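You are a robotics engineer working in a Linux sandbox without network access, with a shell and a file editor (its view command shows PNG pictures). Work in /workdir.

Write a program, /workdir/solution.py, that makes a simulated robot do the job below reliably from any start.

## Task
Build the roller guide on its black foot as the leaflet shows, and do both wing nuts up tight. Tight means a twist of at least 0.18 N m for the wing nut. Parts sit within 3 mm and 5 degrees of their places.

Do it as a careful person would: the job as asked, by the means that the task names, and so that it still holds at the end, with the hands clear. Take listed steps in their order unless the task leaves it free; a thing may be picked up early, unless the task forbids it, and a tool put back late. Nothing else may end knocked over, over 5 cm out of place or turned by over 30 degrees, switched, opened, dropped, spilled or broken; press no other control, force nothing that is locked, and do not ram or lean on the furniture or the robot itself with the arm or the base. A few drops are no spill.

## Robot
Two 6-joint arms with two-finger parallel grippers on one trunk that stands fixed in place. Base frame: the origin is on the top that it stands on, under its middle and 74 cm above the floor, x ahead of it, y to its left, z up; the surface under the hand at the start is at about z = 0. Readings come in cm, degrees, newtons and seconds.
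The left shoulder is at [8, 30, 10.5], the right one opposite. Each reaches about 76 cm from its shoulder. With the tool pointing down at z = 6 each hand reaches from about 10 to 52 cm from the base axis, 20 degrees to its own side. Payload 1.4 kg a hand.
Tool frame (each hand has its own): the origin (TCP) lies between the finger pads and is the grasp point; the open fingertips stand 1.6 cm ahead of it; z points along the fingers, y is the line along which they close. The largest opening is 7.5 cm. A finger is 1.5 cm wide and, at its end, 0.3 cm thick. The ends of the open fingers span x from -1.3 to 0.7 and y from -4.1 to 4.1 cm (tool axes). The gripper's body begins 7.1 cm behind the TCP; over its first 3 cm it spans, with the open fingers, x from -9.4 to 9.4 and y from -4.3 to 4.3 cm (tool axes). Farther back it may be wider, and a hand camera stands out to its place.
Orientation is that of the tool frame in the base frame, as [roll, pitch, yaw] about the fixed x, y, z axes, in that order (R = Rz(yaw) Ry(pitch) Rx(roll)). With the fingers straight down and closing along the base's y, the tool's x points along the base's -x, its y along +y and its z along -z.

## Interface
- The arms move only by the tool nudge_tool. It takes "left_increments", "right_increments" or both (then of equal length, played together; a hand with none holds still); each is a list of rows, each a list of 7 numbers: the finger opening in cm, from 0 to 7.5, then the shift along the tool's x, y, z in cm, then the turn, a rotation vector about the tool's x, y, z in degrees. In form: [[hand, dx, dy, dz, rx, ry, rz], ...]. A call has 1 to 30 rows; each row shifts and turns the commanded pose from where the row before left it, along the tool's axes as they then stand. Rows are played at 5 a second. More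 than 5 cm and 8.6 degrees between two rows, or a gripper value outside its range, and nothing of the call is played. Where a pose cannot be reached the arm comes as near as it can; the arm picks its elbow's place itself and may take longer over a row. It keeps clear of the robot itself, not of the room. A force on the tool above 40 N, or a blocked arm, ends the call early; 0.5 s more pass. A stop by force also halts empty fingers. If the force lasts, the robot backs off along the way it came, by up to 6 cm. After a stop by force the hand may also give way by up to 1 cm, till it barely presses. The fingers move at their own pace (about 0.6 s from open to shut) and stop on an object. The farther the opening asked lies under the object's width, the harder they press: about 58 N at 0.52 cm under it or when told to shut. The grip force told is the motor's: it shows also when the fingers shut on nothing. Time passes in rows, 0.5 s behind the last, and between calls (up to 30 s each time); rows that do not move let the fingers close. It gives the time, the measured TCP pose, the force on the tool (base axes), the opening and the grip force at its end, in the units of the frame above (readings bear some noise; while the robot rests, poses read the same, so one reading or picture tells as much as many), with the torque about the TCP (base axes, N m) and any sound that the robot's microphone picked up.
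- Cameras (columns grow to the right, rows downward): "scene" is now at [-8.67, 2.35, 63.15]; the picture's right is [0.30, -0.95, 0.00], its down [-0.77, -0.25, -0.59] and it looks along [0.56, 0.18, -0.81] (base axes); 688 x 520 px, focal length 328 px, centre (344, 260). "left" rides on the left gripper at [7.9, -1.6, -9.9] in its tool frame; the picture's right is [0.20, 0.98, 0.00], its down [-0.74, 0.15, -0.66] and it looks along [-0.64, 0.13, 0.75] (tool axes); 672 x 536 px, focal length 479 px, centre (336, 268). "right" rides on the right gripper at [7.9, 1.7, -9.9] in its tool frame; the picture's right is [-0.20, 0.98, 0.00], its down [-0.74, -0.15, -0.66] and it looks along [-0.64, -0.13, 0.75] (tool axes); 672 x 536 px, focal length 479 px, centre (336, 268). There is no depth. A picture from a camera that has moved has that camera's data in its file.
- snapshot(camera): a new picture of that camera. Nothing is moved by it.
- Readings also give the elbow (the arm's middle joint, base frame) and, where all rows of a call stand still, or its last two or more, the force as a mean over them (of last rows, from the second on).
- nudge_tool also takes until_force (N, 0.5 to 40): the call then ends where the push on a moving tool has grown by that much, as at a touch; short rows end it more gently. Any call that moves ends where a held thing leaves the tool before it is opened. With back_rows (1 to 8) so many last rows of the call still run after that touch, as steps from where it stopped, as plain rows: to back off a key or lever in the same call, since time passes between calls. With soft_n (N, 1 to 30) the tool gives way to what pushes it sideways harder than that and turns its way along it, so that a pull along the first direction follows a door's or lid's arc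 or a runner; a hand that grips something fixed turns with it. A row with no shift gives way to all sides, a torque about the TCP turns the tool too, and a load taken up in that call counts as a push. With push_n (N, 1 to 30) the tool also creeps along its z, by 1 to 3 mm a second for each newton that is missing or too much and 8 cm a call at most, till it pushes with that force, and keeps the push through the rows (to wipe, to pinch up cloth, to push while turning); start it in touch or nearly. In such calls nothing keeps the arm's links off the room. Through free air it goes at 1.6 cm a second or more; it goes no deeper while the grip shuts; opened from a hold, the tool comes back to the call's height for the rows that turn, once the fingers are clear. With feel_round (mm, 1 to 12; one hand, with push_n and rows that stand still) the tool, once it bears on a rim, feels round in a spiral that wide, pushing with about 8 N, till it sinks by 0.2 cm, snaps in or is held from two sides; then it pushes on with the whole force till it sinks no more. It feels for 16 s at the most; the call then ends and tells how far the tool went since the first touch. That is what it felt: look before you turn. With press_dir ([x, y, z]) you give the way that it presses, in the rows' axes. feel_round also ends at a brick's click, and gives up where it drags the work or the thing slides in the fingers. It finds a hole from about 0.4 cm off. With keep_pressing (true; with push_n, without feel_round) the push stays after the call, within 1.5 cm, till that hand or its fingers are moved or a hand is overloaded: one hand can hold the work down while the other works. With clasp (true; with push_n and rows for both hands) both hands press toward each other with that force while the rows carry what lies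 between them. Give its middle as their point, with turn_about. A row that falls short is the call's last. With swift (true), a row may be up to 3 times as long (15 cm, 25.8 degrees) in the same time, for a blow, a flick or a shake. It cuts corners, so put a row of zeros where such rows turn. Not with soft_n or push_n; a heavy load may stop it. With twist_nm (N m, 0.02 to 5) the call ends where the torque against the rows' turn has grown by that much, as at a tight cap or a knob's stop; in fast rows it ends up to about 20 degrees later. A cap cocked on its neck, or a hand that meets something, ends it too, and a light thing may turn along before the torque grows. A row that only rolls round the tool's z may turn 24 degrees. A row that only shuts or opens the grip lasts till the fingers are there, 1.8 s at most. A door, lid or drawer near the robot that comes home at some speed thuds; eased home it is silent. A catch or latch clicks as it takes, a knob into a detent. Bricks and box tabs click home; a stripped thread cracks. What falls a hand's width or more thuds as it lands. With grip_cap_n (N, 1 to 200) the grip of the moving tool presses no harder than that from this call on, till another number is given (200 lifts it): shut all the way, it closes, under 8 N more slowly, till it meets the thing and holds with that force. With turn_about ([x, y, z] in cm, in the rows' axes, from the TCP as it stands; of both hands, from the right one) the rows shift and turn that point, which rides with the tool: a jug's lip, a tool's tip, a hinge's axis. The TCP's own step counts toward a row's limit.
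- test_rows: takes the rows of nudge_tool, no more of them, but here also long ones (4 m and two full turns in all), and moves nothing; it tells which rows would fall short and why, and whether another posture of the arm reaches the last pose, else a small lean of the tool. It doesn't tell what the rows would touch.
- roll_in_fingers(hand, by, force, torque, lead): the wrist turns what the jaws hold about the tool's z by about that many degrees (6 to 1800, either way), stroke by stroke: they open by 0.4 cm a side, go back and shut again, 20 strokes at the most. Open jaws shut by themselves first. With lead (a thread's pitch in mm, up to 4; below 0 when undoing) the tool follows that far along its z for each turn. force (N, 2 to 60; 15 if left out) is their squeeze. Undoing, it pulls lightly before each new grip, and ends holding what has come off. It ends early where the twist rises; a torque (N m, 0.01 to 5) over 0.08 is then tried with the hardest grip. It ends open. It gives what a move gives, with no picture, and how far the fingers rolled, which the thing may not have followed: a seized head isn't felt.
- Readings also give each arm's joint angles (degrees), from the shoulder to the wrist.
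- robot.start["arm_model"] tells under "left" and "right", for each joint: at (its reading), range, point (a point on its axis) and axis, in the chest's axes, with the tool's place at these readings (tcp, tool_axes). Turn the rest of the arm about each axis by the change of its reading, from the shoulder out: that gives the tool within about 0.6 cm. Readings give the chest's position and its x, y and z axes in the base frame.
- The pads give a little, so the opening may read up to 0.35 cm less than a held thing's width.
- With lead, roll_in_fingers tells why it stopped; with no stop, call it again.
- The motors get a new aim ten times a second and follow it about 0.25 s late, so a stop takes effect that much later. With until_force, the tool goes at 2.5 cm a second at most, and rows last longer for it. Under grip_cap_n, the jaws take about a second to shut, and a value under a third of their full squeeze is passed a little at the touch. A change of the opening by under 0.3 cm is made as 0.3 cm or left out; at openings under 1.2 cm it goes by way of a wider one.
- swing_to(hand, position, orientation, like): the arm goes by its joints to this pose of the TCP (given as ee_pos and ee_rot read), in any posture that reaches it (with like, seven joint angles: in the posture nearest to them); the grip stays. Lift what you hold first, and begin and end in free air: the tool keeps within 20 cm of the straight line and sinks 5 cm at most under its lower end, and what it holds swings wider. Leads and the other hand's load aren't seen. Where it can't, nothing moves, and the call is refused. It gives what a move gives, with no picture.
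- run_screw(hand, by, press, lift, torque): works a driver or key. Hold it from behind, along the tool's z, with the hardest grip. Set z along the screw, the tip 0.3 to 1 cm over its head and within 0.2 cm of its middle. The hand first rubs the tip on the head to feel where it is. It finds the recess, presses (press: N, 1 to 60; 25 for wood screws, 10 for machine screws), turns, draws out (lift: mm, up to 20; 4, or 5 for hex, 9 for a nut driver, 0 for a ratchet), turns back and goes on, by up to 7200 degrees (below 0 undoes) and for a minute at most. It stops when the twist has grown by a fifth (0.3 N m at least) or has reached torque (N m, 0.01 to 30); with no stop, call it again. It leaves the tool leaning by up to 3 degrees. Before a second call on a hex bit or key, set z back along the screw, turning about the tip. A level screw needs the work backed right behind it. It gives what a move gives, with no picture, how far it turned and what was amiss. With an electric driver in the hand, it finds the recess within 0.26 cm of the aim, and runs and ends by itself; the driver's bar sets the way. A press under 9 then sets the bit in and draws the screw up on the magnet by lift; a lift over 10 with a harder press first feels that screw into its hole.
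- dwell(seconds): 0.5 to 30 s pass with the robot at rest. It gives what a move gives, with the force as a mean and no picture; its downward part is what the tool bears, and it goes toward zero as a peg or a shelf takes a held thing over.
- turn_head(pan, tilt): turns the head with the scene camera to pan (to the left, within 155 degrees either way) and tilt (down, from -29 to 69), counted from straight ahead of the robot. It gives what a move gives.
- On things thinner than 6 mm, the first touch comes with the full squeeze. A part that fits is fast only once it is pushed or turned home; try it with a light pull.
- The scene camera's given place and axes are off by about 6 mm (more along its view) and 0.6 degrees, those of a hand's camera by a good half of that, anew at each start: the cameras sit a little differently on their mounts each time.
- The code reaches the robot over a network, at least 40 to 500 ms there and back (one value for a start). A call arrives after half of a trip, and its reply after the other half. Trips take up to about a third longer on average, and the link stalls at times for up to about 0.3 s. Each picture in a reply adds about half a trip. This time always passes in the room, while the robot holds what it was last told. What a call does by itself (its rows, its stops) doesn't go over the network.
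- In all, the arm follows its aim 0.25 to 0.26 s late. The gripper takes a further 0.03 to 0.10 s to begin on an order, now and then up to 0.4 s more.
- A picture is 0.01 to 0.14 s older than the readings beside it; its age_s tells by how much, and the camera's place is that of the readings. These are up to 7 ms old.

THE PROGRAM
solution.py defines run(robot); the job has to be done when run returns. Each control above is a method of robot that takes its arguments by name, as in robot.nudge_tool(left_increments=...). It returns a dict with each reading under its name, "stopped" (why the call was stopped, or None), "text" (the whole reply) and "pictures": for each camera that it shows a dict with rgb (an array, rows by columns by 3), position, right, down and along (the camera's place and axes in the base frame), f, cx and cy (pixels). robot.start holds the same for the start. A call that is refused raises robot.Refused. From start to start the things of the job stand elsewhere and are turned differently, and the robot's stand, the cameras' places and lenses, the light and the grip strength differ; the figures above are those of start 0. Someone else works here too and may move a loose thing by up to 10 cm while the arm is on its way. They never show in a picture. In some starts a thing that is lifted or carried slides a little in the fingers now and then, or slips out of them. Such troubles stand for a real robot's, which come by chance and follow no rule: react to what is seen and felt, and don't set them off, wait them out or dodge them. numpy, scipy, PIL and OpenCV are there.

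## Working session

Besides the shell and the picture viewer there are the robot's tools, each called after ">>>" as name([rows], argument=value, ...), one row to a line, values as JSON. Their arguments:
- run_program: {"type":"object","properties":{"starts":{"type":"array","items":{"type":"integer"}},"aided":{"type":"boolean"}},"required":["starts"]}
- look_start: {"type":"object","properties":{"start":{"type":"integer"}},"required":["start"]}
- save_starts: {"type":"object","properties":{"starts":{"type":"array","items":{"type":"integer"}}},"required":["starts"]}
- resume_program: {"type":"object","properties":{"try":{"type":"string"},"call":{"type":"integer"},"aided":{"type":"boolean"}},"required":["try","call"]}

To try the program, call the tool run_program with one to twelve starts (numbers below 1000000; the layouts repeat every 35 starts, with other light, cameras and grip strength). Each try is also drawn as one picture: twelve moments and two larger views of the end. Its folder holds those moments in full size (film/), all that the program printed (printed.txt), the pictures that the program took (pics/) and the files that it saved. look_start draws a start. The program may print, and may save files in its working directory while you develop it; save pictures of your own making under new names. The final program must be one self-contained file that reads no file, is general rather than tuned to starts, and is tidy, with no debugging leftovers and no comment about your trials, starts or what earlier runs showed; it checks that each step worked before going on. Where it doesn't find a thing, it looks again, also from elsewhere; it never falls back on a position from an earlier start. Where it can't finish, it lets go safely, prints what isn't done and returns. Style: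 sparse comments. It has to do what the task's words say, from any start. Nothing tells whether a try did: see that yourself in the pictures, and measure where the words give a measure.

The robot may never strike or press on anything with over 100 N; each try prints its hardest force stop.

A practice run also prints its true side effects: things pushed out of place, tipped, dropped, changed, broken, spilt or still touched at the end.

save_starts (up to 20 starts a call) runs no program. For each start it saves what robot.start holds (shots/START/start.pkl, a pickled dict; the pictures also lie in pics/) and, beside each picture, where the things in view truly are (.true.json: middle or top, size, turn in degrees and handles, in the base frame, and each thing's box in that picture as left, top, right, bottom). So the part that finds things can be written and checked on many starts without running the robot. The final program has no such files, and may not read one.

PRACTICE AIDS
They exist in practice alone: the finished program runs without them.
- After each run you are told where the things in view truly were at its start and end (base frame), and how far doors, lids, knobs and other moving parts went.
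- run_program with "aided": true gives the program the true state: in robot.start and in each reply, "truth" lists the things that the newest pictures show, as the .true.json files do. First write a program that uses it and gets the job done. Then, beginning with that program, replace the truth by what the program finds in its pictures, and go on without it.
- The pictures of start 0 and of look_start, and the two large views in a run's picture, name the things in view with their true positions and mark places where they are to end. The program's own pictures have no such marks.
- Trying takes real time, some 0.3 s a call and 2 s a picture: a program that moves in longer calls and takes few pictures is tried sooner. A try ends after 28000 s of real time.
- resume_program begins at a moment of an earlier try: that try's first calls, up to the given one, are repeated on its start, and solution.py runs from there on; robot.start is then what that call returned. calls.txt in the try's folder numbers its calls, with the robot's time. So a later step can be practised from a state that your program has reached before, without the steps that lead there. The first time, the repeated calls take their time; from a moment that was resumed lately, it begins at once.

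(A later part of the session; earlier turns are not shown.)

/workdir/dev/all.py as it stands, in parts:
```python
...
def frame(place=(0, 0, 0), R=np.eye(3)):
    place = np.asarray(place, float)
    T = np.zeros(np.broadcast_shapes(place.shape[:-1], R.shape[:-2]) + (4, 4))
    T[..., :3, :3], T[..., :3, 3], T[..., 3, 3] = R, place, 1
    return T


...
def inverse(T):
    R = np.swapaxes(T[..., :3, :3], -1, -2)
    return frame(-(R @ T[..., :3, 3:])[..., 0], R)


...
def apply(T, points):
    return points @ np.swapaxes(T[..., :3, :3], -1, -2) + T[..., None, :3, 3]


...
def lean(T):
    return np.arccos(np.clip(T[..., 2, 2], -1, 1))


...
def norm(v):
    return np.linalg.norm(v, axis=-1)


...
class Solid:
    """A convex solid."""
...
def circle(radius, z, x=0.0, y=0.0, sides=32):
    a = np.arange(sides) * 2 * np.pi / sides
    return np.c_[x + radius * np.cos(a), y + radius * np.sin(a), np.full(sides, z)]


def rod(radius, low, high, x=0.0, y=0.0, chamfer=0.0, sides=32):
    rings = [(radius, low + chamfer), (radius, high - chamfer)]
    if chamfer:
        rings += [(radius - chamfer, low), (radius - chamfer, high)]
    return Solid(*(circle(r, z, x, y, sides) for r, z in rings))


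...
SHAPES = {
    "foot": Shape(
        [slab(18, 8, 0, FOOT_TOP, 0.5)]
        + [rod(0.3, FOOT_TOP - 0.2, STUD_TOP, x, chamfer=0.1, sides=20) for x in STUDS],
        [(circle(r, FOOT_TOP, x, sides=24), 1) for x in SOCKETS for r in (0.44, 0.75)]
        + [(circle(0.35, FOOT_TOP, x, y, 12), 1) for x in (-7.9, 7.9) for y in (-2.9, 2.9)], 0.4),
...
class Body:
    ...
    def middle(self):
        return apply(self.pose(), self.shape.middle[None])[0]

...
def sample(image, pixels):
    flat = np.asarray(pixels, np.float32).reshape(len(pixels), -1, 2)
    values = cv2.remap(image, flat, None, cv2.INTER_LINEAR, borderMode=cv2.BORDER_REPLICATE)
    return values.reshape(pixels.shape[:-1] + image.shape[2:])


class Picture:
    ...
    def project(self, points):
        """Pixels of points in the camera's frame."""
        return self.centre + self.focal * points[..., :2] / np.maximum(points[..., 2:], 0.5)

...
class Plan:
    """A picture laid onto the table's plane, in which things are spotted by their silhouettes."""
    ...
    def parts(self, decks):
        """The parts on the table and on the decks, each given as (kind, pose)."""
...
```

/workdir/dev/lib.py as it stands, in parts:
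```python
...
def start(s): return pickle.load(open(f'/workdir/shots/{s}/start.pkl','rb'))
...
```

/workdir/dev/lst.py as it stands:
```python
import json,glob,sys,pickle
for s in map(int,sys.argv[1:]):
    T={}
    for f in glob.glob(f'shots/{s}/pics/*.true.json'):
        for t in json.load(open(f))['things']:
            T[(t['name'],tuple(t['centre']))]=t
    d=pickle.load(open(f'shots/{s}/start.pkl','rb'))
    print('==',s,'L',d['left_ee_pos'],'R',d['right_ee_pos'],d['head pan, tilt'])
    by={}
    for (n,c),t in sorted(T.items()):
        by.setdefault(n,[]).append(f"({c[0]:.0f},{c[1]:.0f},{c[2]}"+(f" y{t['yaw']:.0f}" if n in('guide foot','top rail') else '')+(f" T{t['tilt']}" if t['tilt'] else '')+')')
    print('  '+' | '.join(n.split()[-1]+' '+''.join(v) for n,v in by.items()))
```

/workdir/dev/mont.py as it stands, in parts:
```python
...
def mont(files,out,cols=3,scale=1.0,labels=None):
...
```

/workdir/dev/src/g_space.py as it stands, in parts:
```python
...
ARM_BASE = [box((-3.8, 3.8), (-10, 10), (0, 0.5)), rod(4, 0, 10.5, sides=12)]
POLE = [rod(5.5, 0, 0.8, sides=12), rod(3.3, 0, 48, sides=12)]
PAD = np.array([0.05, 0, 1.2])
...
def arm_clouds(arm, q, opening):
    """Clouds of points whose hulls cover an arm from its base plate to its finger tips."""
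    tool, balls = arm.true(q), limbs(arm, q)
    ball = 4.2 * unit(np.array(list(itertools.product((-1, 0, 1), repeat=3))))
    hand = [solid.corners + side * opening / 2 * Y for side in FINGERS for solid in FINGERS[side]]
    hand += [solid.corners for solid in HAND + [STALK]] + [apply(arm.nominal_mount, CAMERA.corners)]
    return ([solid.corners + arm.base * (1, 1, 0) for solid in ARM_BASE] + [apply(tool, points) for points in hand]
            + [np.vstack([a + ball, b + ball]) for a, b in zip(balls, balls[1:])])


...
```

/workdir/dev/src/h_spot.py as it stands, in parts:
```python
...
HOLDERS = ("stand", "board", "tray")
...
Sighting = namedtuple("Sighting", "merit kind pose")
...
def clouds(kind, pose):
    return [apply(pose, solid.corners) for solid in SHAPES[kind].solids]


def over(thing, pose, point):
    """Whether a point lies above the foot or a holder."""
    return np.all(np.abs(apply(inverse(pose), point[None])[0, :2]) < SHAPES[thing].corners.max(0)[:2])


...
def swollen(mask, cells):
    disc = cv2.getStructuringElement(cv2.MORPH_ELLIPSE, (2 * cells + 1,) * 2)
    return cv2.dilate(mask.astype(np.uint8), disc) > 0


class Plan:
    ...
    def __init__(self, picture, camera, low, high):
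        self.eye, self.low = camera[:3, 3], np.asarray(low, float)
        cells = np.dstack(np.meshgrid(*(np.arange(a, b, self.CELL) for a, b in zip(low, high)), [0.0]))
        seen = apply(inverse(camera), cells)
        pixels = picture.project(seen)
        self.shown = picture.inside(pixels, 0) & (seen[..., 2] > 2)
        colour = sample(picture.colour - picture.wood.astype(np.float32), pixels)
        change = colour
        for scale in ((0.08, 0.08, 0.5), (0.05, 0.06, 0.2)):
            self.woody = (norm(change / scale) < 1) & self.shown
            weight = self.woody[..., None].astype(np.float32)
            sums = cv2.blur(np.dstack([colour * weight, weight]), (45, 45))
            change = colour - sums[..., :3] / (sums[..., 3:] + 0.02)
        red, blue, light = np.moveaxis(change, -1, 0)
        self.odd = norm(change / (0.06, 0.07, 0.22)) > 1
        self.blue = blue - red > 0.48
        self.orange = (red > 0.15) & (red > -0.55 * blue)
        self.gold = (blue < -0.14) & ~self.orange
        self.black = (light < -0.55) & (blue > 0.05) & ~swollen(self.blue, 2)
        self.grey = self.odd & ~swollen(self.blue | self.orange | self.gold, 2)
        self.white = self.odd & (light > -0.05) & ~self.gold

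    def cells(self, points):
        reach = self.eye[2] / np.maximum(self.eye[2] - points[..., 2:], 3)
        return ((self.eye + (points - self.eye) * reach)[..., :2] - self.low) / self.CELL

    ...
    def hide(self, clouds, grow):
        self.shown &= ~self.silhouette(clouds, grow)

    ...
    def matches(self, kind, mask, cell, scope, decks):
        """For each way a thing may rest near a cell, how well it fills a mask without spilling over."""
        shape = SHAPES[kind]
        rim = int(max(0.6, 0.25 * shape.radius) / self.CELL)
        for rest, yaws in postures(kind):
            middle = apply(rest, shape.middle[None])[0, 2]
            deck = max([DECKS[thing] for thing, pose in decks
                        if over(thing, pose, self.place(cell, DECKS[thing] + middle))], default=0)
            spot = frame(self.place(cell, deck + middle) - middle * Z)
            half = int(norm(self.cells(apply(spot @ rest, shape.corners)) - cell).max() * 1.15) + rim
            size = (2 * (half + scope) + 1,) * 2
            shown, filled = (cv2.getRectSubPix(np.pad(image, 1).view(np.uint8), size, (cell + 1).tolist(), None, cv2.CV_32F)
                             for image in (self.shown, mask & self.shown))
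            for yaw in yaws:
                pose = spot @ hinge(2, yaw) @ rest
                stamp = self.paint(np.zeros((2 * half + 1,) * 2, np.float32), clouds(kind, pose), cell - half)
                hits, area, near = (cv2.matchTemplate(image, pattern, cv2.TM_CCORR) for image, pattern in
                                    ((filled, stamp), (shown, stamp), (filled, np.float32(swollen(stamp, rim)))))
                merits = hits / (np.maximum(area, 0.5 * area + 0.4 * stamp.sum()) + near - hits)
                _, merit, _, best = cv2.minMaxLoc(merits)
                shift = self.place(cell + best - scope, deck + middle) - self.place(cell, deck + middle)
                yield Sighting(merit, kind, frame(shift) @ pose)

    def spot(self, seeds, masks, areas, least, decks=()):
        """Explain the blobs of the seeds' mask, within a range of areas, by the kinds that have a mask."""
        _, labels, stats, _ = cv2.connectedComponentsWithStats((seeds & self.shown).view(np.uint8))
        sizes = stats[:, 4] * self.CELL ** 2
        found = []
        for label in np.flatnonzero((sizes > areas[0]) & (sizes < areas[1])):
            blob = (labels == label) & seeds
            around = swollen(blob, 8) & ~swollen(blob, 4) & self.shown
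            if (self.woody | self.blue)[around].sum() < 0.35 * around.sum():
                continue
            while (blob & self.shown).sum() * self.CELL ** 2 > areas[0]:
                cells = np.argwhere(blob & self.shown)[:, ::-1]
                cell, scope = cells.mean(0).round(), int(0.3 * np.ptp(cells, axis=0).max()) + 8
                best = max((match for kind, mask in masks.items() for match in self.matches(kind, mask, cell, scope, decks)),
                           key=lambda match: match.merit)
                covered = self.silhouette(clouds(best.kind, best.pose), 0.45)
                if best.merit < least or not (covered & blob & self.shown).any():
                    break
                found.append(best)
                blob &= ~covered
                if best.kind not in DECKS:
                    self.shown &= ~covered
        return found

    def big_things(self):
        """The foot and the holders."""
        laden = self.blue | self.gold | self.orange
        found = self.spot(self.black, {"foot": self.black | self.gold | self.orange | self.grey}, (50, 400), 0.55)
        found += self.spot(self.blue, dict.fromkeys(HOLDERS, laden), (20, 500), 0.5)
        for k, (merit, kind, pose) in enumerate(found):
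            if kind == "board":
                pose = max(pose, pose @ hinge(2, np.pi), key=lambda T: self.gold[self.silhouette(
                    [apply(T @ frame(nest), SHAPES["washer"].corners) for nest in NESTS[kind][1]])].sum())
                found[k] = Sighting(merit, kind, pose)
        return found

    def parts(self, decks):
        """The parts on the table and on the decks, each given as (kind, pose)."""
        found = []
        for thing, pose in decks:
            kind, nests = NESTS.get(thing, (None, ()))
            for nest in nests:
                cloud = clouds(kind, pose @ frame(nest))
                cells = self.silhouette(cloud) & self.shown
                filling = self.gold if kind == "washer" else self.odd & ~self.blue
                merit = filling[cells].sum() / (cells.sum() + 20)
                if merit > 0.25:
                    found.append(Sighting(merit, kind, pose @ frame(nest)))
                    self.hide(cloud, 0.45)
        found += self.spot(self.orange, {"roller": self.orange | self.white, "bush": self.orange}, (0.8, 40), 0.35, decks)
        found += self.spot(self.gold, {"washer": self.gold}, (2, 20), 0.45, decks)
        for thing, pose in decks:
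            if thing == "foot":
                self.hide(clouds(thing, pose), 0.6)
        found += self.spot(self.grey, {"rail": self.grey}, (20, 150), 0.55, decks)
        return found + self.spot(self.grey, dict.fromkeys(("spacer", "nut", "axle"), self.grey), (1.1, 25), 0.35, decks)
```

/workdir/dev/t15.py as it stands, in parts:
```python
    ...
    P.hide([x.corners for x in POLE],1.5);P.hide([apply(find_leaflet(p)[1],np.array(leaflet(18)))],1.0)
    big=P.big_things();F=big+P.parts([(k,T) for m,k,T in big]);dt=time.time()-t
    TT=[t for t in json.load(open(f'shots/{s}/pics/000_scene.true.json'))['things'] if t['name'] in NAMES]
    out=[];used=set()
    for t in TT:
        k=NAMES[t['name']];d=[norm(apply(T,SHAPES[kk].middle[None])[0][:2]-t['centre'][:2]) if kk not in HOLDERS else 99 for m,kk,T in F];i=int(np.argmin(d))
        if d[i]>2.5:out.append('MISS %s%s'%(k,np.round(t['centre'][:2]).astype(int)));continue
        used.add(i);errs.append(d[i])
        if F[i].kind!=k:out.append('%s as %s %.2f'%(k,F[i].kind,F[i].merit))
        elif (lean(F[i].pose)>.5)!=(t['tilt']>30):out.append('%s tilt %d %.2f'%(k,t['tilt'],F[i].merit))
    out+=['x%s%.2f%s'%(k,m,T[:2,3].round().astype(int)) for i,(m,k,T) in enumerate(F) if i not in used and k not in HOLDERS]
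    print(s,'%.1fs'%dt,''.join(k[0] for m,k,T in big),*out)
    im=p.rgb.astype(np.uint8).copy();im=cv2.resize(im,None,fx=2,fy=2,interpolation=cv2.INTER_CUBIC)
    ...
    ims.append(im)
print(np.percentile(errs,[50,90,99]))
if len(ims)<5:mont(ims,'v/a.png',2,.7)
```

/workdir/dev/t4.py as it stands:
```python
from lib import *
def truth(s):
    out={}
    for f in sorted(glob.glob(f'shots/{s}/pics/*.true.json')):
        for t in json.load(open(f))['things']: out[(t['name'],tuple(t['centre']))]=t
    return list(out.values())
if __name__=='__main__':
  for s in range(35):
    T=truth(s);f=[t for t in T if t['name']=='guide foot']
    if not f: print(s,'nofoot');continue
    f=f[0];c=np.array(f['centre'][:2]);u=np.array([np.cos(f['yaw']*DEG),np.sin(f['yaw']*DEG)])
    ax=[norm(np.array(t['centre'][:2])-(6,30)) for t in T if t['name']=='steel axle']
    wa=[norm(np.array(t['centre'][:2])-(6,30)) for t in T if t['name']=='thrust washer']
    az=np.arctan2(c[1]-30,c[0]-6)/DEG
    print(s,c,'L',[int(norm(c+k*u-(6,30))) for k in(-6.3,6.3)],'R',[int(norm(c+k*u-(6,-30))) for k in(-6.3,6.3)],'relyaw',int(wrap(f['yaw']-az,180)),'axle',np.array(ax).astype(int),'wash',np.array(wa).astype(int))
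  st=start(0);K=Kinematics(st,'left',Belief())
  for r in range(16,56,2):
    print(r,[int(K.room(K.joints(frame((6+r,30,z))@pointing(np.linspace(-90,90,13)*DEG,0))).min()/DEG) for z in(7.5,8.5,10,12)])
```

View /workdir/v/a.png

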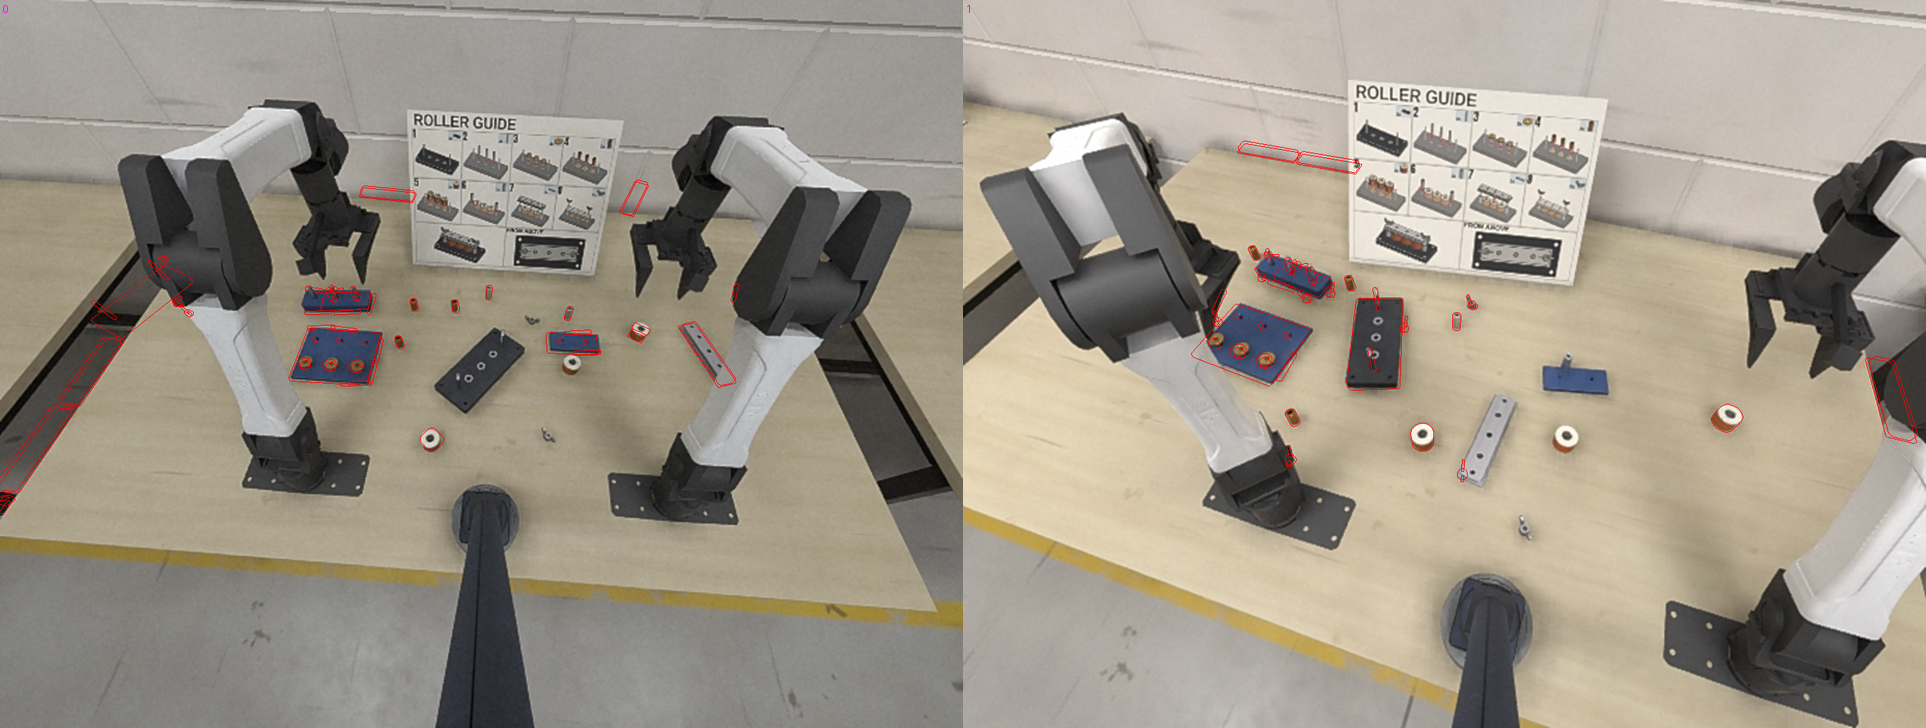

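```bash
cd /workdir; python - <<'EOF'
p='dev/src/g_space.py';s=open(p).read()
s=s.replace("POLE = [rod(5.5, 0, 0.8, sides=12), rod(3.3, 0, 48, sides=12)]","POLE = [rod(5.5, 0, 0.8, sides=12), Solid(circle(3.3, 0, sides=12), circle(3.3, 50, -16, sides=12))]")
s=s.replace("ball = 4.2 * unit","ball = 5 * unit")
open(p,'w').write(s)
p='dev/src/h_spot.py';s=open(p).read()
s=s.replace('''            around = swollen(blob, 8) & ~swollen(blob, 4) & self.shown
            if (self.woody | self.blue)[around].sum() < 0.35 * around.sum():
                continue
''','''            around = swollen(blob, 8) & ~swollen(blob, 4)
            if (self.woody | self.blue)[around].mean() < 0.5:
                continue
''')
s=s.replace('''        for thing, pose in decks:
            if thing == "foot":
                self.hide(clouds(thing, pose), 0.6)
''','''        for thing, pose in decks:
            self.hide(clouds(thing, pose), 0.75)
''')
s=s.replace('''                yield Sighting(merit, kind, frame(shift) @ pose)''','''                yield Sighting(merit - 0.07 * (lean(rest) > 1), kind, frame(shift) @ pose)''')
open(p,'w').write(s)
s=open('dev/t15.py').read()
s=s.replace("    out=[];used=set()\n","""    out=[];used=set();M=np.array([apply(T,SHAPES[kk].middle[None])[0][:2] if kk not in HOLDERS else (999,999) for m,kk,T in F]);C=np.array([t['centre'][:2] for t in TT])
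    D=C[:,None]-M[None];j=norm(D).argmin(1);D=D[range(len(C)),j];ok=norm(D)<4;A=np.c_[C,np.ones(len(C))]
    for _ in range(3):W=np.linalg.solve(A[ok].T@A[ok]+np.diag([300,300,0]),A[ok].T@D[ok]);ok=norm(D-A@W)<1.2
    raw+=list(norm(D[ok]));corr=A@W
    TT=[dict(t,centre=np.array(t['centre'][:2])-c) for t,c in zip(TT,corr)]
""").replace("errs=[]","errs=[];raw=[]").replace("print(np.percentile(errs,[50,90,99]))","print(np.percentile(errs,[50,90,99]),np.percentile(raw,[50,90,99]))").replace("d[i]>2.5","d[i]>1.8")
s=s.replace("out.append('MISS %s%s'%(k,np.round(t['centre'][:2]).astype(int)));continue","out.append('-%s'%k+('' if hid[tuple(P.cells(np.array([*t['centre'],1.])).astype(int)[::-1])] else 'h'));continue")
s=s.replace("    big=P.big_things()","    hid=P.shown.copy();big=P.big_things()")
s=s.replace("'x%s%.2f%s'%(k,m,T[:2,3].round().astype(int))","'+%s%d,%d'%(k,*T[:2,3])").replace("'%s as %s %.2f'%(k,F[i].kind,F[i].merit)","'%s>%s'%(k,F[i].kind)").replace("'%s tilt %d %.2f'%(k,t['tilt'],F[i].merit)","'%s~'%k").replace("print(s,'%.1fs'%dt,","print(s,")
open('dev/t15.py','w').write(s)
EOF
python dev/t15.py 0 1 2 3 4 5 6 7 8 9 10 11
```

```text
0 ft -axleh -axle -washerh -axle -bushh spacer>nut +nut74,29 +nut77,31 +nut65,28 +nut66,25 +nut71,26 +axle56,26 +nut56,27 +axle50,30
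1 fttb axle>spacer -washerh axle>spacer -bushh -axle roller>bush +rail81,73 +rail79,67 +nut38,13 +nut44,18 +nut46,17 +nut48,39
2 fttb -axleh -axle -axle +rail81,-31 +rail19,79 +rail34,79 +nut25,15 +nut53,30 +axle79,31 +nut52,34 +spacer42,78 +spacer46,78
3 ffttt axle>spacer -washerh axle>spacer axle>spacer +foot14,-58 +rail0,-57 +nut45,32
4 ftbs +washer-6,6 +rail83,-9 +rail83,-29 +rail84,62 +nut26,-30 +nut43,-28 +spacer81,-20 +nut82,-21 +spacer34,50 +spacer38,51 +nut43,53 +spacer52,55 +spacer83,70 +spacer83,75
5 fttb -axle -axle +washer-7,7 +rail4,-57 +rail18,-57 +rail81,-32 +rail81,-16 +nut49,-51 +nut44,37 +axle43,38 +nut47,47
6 ffttt -axleh -axleh -washerh -axle washer>spacer +foot14,-58 +rail2,-57 +rail82,-9 +rail82,-30 +nut47,45
7 ftt -axle -axle -axle -washerh +nut49,-51 +axle42,29 +axle41,35 +nut46,27 +axle49,31
8 ftb -axle -washerh -bushh -axle -washerh -axle -bushh +rail81,-30 +axle79,-21 +nut79,-22 +nut41,-18 +axle79,-15 +nut27,10
9 ftb -axle -axle -axle +nut14,-9 +nut40,-7
10 ft -axle -washer -washer -washer spacer>nut +rail-16,-55
11 ftst -axle -axle -axle -washerh roller>bush spacer>nut +nut56,-13 +nut49,33 +nut54,35 +nut44,39 +nut43,43
[0.163 0.413 0.879] [0.741 1.674 2.51 ]
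```

```bash
cd /workdir; python dev/t14.py 10 9 >/dev/null 2>&1; cat > dev/t14.py <<'EOF'
from t4 import *
ims=[]
for s in map(int,sys.argv[1:]):
    p=Picture(start(s)['pictures']['scene']);P=Plan(p,p.pose,(10,0),(80,65))
    rgbp=sample(p.rgb,p.project(apply(inverse(p.pose),np.dstack(np.meshgrid(np.arange(10,80,.15),np.arange(0,65,.15),[0.])))))
    m=np.full(rgbp.shape,200.)
    for k,c in dict(grey=(110,110,110),white=(255,255,255),black=(0,0,0),blue=(0,0,255),orange=(255,80,0),gold=(255,255,0)).items():m[getattr(P,k)]=c
    for me,k,T in P.big_things():
        print(s,k,round(me,2))
        for c in clouds(k,T):cv2.polylines(m,[cv2.convexHull(P.cells(c).round().astype(np.int32))],True,(255,0,0),1)
    ims+=[x.astype(np.uint8).transpose(1,0,2)[::-1,::-1].copy() for x in(rgbp,m)]
mont(ims,'v/a.png',4,1.0)
EOF
python dev/t14.py 10 9 0 7 | tr '\n' ' '
```

```text
10 foot 0.94 9 foot 0.95 9 foot 0.71 9 foot 0.68 9 foot 0.65 9 foot 0.64 9 foot 0.73 9 foot 0.7 9 board 0.79 0 foot 0.9 0 foot 0.69 0 foot 0.69 0 foot 0.69 0 foot 0.69 0 tray 0.76 7 foot 0.94 
```

View /workdir/v/a.png

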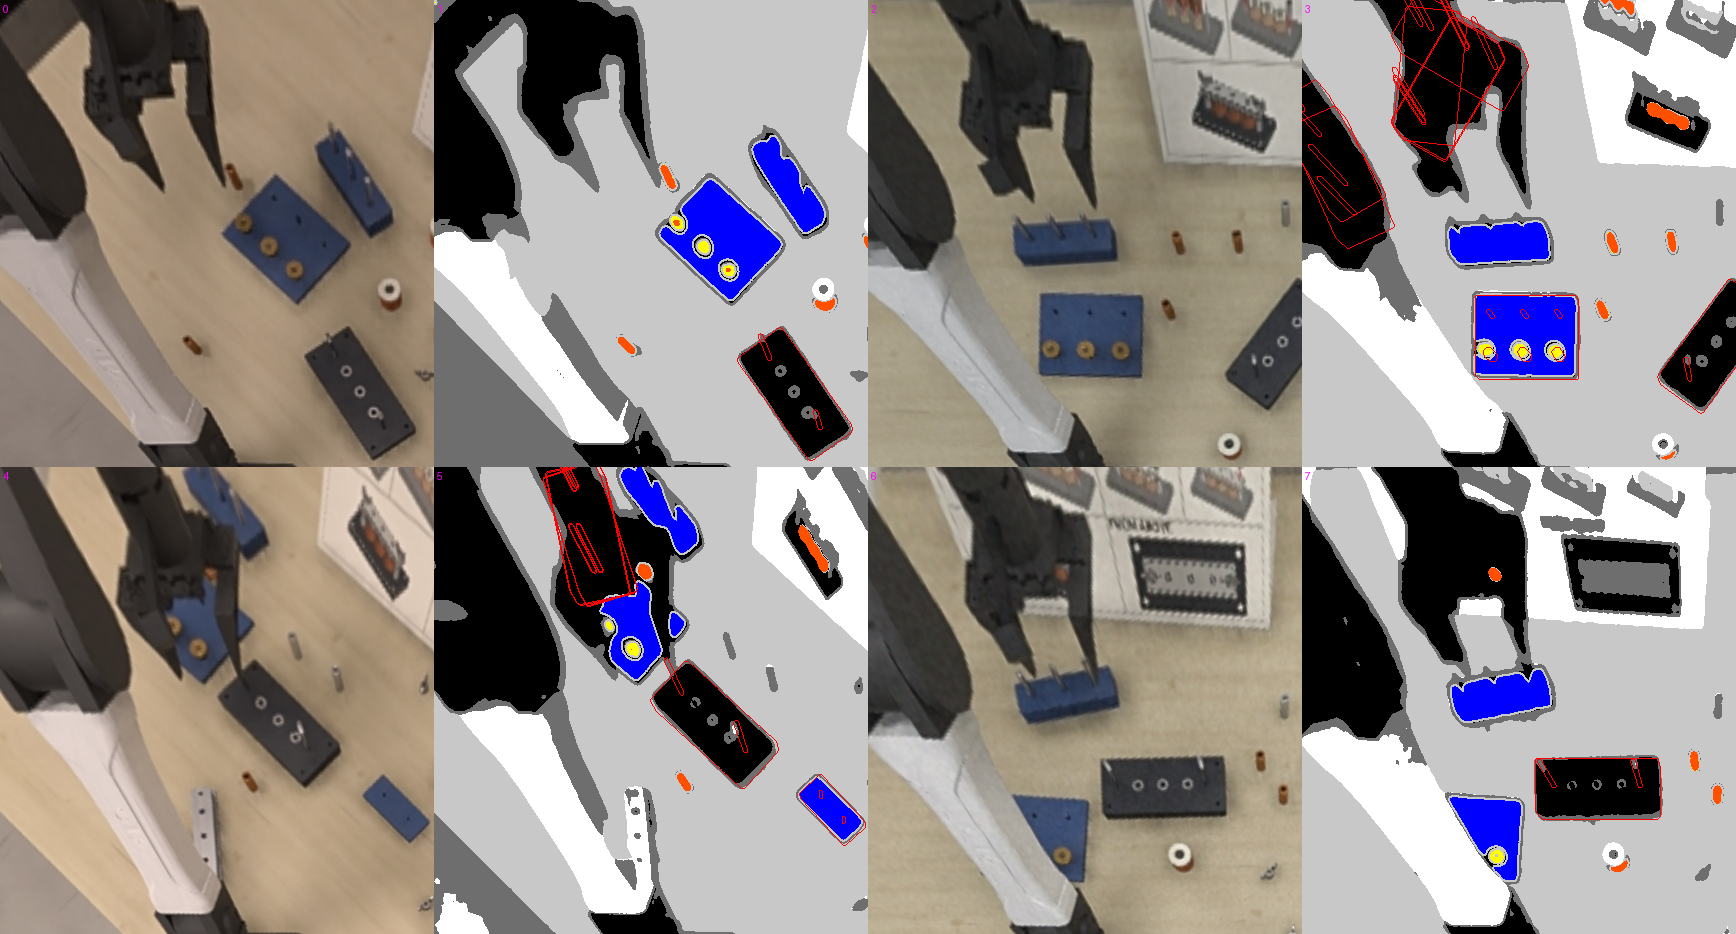

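```bash
cd /workdir; python - <<'EOF'
p='dev/src/h_spot.py';s=open(p).read()
s=s.replace('''            around = swollen(blob, 8) & ~swollen(blob, 4)
            if (self.woody | self.blue)[around].mean() < 0.5:
                continue
''','''            around = swollen(blob, 11) & ~swollen(blob, 5)
            if (~self.odd | self.blue)[around].mean() < 0.55 or blob[[0, -1]].any() or blob[:, [0, -1]].any():
                continue
''')
s=s.replace("laden = self.blue | self.gold | self.orange","laden = swollen(self.blue | self.gold | self.orange, 2)")
s=s.replace("self.woody = (norm","woody = (norm").replace("weight = self.woody[","weight = woody[")
s=s.replace("self.odd = norm(change / (0.06, 0.07, 0.22)) > 1","self.odd = (norm(change / (0.06, 0.07, 0.22)) > 1) | ~self.shown")
open(p,'w').write(s)
EOF
python dev/t15.py
```

```text
0 ft -axleh -axle -washerh -axle -bushh spacer>nut +nut74,29 +nut77,31 +nut65,28 +nut66,25 +nut71,26 +axle56,26 +nut56,27 +axle50,30
1 ftsb -bushh -axle roller>bush +nut38,13 +nut44,18 +nut46,17
2 ftsb -axleh -axle +nut25,15 +axle79,31
3 fts -washerh
4 ftbs -washerh +nut26,-30 +nut43,-28 +nut42,41 +spacer34,50 +spacer38,51 +nut43,53 +spacer52,55
5 ftbt -axle -axle
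6 fttt -axleh -axleh -washerh -axle washer>spacer +nut47,45
7 ftst -axle -axle -washerh +nut42,29
8 ftbs -washerh -bushh -washerh -bushh +nut41,-18 +axle79,-15 +nut27,10
9 ftbs +nut14,-9 +nut40,-7
10 fttb -axle spacer>nut +nut56,12 +nut53,16 +nut60,14 +nut56,17
11 ftst -washerh roller>bush spacer>nut +nut56,-13
12 ftsb -bushh -axleh spacer>nut +spacer81,-35 +nut81,-31 +nut38,-24 +nut48,10 +axle79,29 +axle80,23
13 ftbt -axleh -bushh roller>bush -axle +axle64,-30 +axle58,-30 +axle56,-30 +spacer46,-5 +nut46,35 +nut52,35
14 fttt -axleh -axle -axleh washer>spacer +nut48,28 +nut46,29 +nut51,34
15 ftbs -washerh bush~ -spacer +spacer37,-3 +nut41,-3 +nut12,-2 +nut48,13
16 ftsb -axle -washerh -axle roller>nut +bush52,-13 +nut55,-14 +nut44,-10
17 ft -washerh -bushh -washerh -axleh +nut50,29 +nut49,48 +axle43,40
18 fttst -axleh -bushh -axle -washerh +axle29,35 +nut59,-2 +nut50,46
19 fttts -washerh axle>spacer washer>axle +nut45,41
20 fttst -axle -axleh -axle +axle19,29 +axle58,-31 +spacer71,-31 +axle59,-31 +nut45,33
21 ftbs -axle +nut52,-18
22 ftsb -axle -axleh spacer>nut +nut30,2
23 ftst -axle -washerh +nut47,-39 +nut46,30
24 fttt -axleh washer>spacer -axleh washer>spacer -axle -washerh +nut37,-5 +nut6,-2 +nut5,-4 +nut47,10 +nut51,29
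25 ftsb -washerh
26 ftbs -axle -rollerh +axle54,-34 +nut56,-35 +nut59,-30 +nut15,-9 +spacer50,28
27 ftsb roller>bush spacer>nut +nut73,-31 +nut57,-22 +nut38,-17
28 fts -washerh roller>bush -washer -bush -washer -bushh +washer53,35 +washer58,38 +spacer45,-48 +nut42,-6 +nut31,10 +nut44,26 +nut45,26 +nut52,29 +nut61,30 +nut53,26 +spacer73,31 +axle49,31
29 ftbs -axle roller>bush -axle +nut42,-34 +nut43,-34
30 ftst -axle washer>spacer
31 ftts roller>bush -washerh roller>spacer washer>spacer +nut25,-13 +nut8,3 +spacer44,4
32 ftt -washerh roller>bush -washerh -bushh -washerh +spacer43,-47 +spacer45,-44 +nut53,19 +nut54,21 +nut64,28 +axle57,25 +nut59,23 +nut75,24 +nut77,27 +nut72,28 +nut52,33
33 ftt -axleh -washerh -bushh -axleh -washer bush>axle roller>nut axle~ washer>spacer +spacer51,35 +bush50,26 +spacer5,11 +nut20,19 +nut75,30 +nut67,21 +nut73,26 +nut50,23
34 ftbs -washerh roller>nut spacer>nut +bush45,-14 +nut48,-38 +nut17,4 +nut43,8
[0.139 0.35  1.253] [0.829 1.724 2.296]
```

```bash
cd /workdir; cat > dev/t14.py <<'EOF'
from t4 import *
ims=[]
for a in sys.argv[1:]:
    s,x,y=map(int,a.split(','))
    st=start(s);p=Picture(st['pictures']['scene']);lo=np.array([x-17,y-17]);P=Plan(p,p.pose,lo,lo+34)
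    rgbp=sample(p.rgb,p.project(apply(inverse(p.pose),np.dstack(np.meshgrid(np.arange(lo[0],lo[0]+34,.15),np.arange(lo[1],lo[1]+34,.15),[0.])))))
    m=np.full(rgbp.shape,200.)
    for k,c in dict(grey=(110,110,110),white=(255,255,255),black=(0,0,0),blue=(0,0,255),orange=(255,80,0),gold=(255,255,0)).items():m[getattr(P,k)]=c
    B=P.big_things()
    for me,k,T in B+P.parts([b[1:] for b in B]):
        print(s,k,round(me,2))
        for c in clouds(k,T):cv2.polylines(m,[cv2.convexHull(P.cells(c).round().astype(np.int32))],True,(0,190,0),1)
    ims+=[x.astype(np.uint8).transpose(1,0,2)[::-1,::-1].copy() for x in(rgbp,m)]
mont(ims,'v/a.png',4,2.0)
EOF
python dev/lst.py 1 34 10 29| cut -c1-330;python dev/t14.py 1,42,16 34,45,-14 10,53,16 29,45,33 | tr '\n' ' '
```

```text
== 1 L [19.67, 52.46, 12.8] R [39.21, -29.49, 12.62] [23.2, 56.7]
  bush (25,56,1.4)(48,24,1.4) | foot (34,29,3.4 y-69) | roller (24,10,1.3)(26,-7,1.3)(44,19,1.3) | spacer (28,14,1.6)(41,7,1.6) | axle (49,52,3.1)(50,47,3.1)(50,43,3.1) | washer (33,44,1.9)(33,49,1.9)(33,54,1.9) | rail (56,-3,0.6 y-5) | nut (21,-14,0.9)
== 34 L [39.72, 29.42, 11.6] R [39.81, -29.42, 12.08] [12.7, 62.9]
  bush (18,29,1.4)(20,24,1.4)(52,27,1.4) | foot (30,14,3.4 y-91) | roller (23,-8,1.3)(39,-31,1.3)(48,-15,1.3) | spacer (21,12,1.6)(48,12,1.6) | axle (42,31,3.1)(43,36,3.1)(44,40,3.1) | washer (27,39,1.9)(27,34,1.9)(28,29,1.9) | rail (50,-27,0.6 y117)
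== 10 L [39.89, 29.44, 12.62] R [29.95, -24.23, 12.55] [0.7, 63.2]
  bush (26,35,1.4)(28,-1,1.4)(51,29,1.4) | foot (20,10,3.4 y-146) | roller (12,-9,1.3)(34,6,1.3)(43,-1,1.3) | spacer (26,-20,1.6)(37,-14,1.6) | axle (54,14,3.1) | washer (37,20,1.9)(40,24,1.9)(44,27,1.9) | rail (23,-33,0.6 y166) | nut (-9,-12,0.9)(23,1,0.9)
== 29 L [39.68, 29.51, 11.47] R [39.84, -29.46, 12.05] [-0.6, 53.6]
  bush (9,15,1.4)(40,22,1.4)(43,8,1.4) | foot (30,6,3.4 y-157) | roller (29,-32,1.3)(40,-33,1.3) | spacer (25,-4,1.6)(39,-13,1.6) | axle (45,28,3.1)(45,32,3.1)(45,36,3.1) | washer (27,20,1.9)(27,25,1.9)(28,30,1.9) | rail (47,-8,0.6 y-108) | nut (13,-7,0.9)
1 bush 0.72 1 bush 0.64 1 spacer 0.86 1 nut 0.85 1 spacer 0.85 1 nut 0.63 1 nut 0.4 34 tray 0.86 34 bush 0.73 34 nut 0.64 34 nut 0.43 10 tray 0.83 10 bush 0.61 10 nut 0.69 10 nut 0.63 10 nut 0.53 10 nut 0.37 29 stand 0.9 29 axle 0.43 29 axle 0.37 29 axle 0.38 29 bush 0.68 
```

View /workdir/v/a.png

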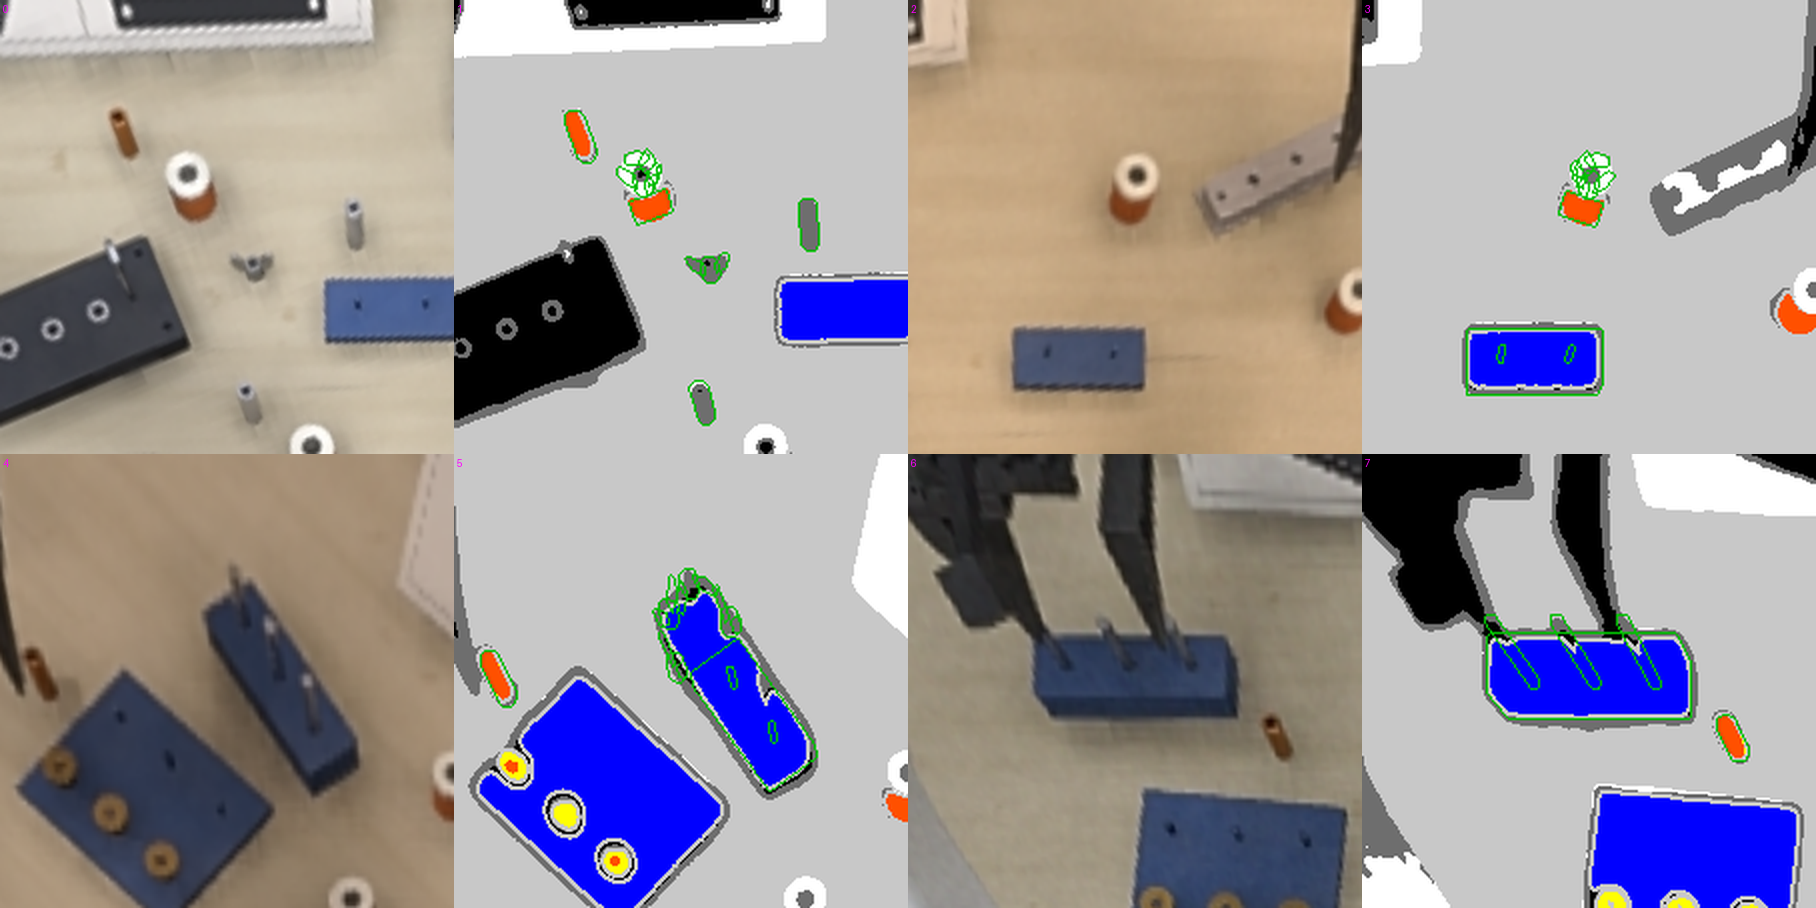

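```bash
cd /workdir; python - <<'EOF'
p='dev/src/h_spot.py';s=open(p).read()
s=s.replace('''                yield Sighting(merit - 0.07 * (lean(rest) > 1), kind, frame(shift) @ pose)''','''                merit -= 0.07 * (lean(rest) > 1)
                yield merit ** 2 * hits[best[::-1]], Sighting(merit, kind, frame(shift) @ pose)''')
s=s.replace('''        """For each way a thing may rest near a cell, how well it fills a mask without spilling over."""''','''        """For each way a thing may rest near a cell, how much of a mask it explains, and the sighting."""''')
s=s.replace('''                best = max((match for kind, mask in masks.items() for match in self.matches(kind, mask, cell, scope, decks)),
                           key=lambda match: match.merit)
''','''                matches = [match for kind in kinds for match in self.matches(kind, mask, cell, scope, decks)]
                _, best = max(matches, key=lambda match: match[0])
''')
s=s.replace('''    def spot(self, seeds, masks, areas, least, decks=()):
        """Explain the blobs of the seeds' mask, within a range of areas, by the kinds that have a mask."""''','''    def spot(self, kinds, seeds, mask, areas, least, decks=()):
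        """Things that fill the mask around those blobs of seeds whose area lies in a range."""''')
s=s.replace('''self.spot(self.black, {"foot": self.black | self.gold | self.orange | self.grey}, (50, 400), 0.55)''','''self.spot(["foot"], self.black, self.odd & ~self.blue, (30, 400), 0.6)''')
s=s.replace('''self.spot(self.blue, dict.fromkeys(HOLDERS, laden), (20, 500), 0.5)''','''self.spot(HOLDERS, self.blue, laden, (20, 500), 0.5)''')
s=s.replace('''        found += self.spot(self.orange, {"roller": self.orange | self.white, "bush": self.orange}, (0.8, 40), 0.35, decks)
        found += self.spot(self.gold, {"washer": self.gold}, (2, 20), 0.45, decks)
''','''        turned = ~swollen(~swollen(self.orange | self.white, 4), 3)
        found += self.spot(["roller", "bush"], self.orange, turned, (0.8, 40), 0.4, decks)
        found += self.spot(["washer"], self.gold, self.gold, (2, 20), 0.45, decks)
''')
s=s.replace('''self.spot(self.grey, {"rail": self.grey}, (20, 150), 0.55, decks)''','''self.spot(["rail"], self.grey, self.grey, (20, 150), 0.55)''')
s=s.replace('''self.spot(self.grey, dict.fromkeys(("spacer", "nut", "axle"), self.grey), (1.1, 25), 0.35, decks)''','''self.spot(["spacer", "nut", "axle"], self.grey, self.grey, (1.1, 25), 0.45)''')
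s=s.replace("if merit > 0.25:","if merit > 0.15:")
open(p,'w').write(s)
EOF
sed -i "s/out+=\['+%s%d,%d'%(k,\*T\[:2,3\]) for/out+=['+%s'%k for/" dev/t15.py; python dev/t15.py | sed -E 's/ -[a-z]+h( |$)/ /g; s/ -[a-z]+h( |$)/ /g' | tr '\n' '|'
```

```text
0 ft -axle -axle -washer +washer +nut +nut +axle|1 ftsb -axle +spacer +nut|2 ftsb -axle +spacer +spacer +nut +axle|3 fts +spacer +spacer|4 ftbs +spacer +spacer +nut +nut +spacer +spacer +axle +spacer|5 ftbt axle>spacer -axle +spacer +spacer|6 fttt -axle washer>spacer +spacer +spacer +spacer +nut|7 ftst +spacer +spacer +nut|8 ftbs -bushh +spacer +spacer +nut +axle +nut|9 ftbs +spacer +spacer +nut +nut|10 ftsb +axle +axle|11 ftst spacer>nut +spacer +spacer|12 ftsb spacer>nut +spacer +spacer +spacer +nut +nut +nut +axle +axle|13 ftbs +spacer +spacer +axle +axle +axle|14 ftst -axle washer>spacer +spacer +spacer +spacer|15 ftbs -spacer +spacer +spacer +nut +nut +nut|16 ftsb -axle +spacer +spacer +nut|17 ft -axleh +spacer +spacer +nut +axle +nut|18 ftst axle>spacer +spacer +axle +nut|19 fttb axle>spacer +spacer +spacer +nut|20 ftss -axle +spacer +spacer +axle +axle +axle +spacer +axle|21 ftbs -axle +spacer +spacer +nut|22 ftsb -axle +spacer +spacer +nut|23 fts +spacer +spacer +nut +nut|24 fttt washer>spacer washer>spacer bush~ -axle +spacer +spacer +nut +axle +nut +nut|25 ftsb +spacer +spacer|26 ftbs -axle +spacer +spacer +axle +nut +nut +nut +spacer|27 ftsb spacer>nut +spacer +spacer +nut|28 fts -washer +washer +spacer +nut +nut +nut +spacer|29 ftbs -axle -axle +spacer +spacer|30 ftss +spacer +spacer +axle|31 ftss roller>spacer washer>axle +spacer +spacer +nut +nut|32 fts -washerh +spacer +axle +axle +axle +spacer +spacer|33 ftb -axle roller>spacer -axle +nut +nut +nut +nut +nut +axle|34 ftbs +spacer +spacer +nut +nut +nut|[0.123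 0.26  0.902] [0.825 1.747 2.284]|
```

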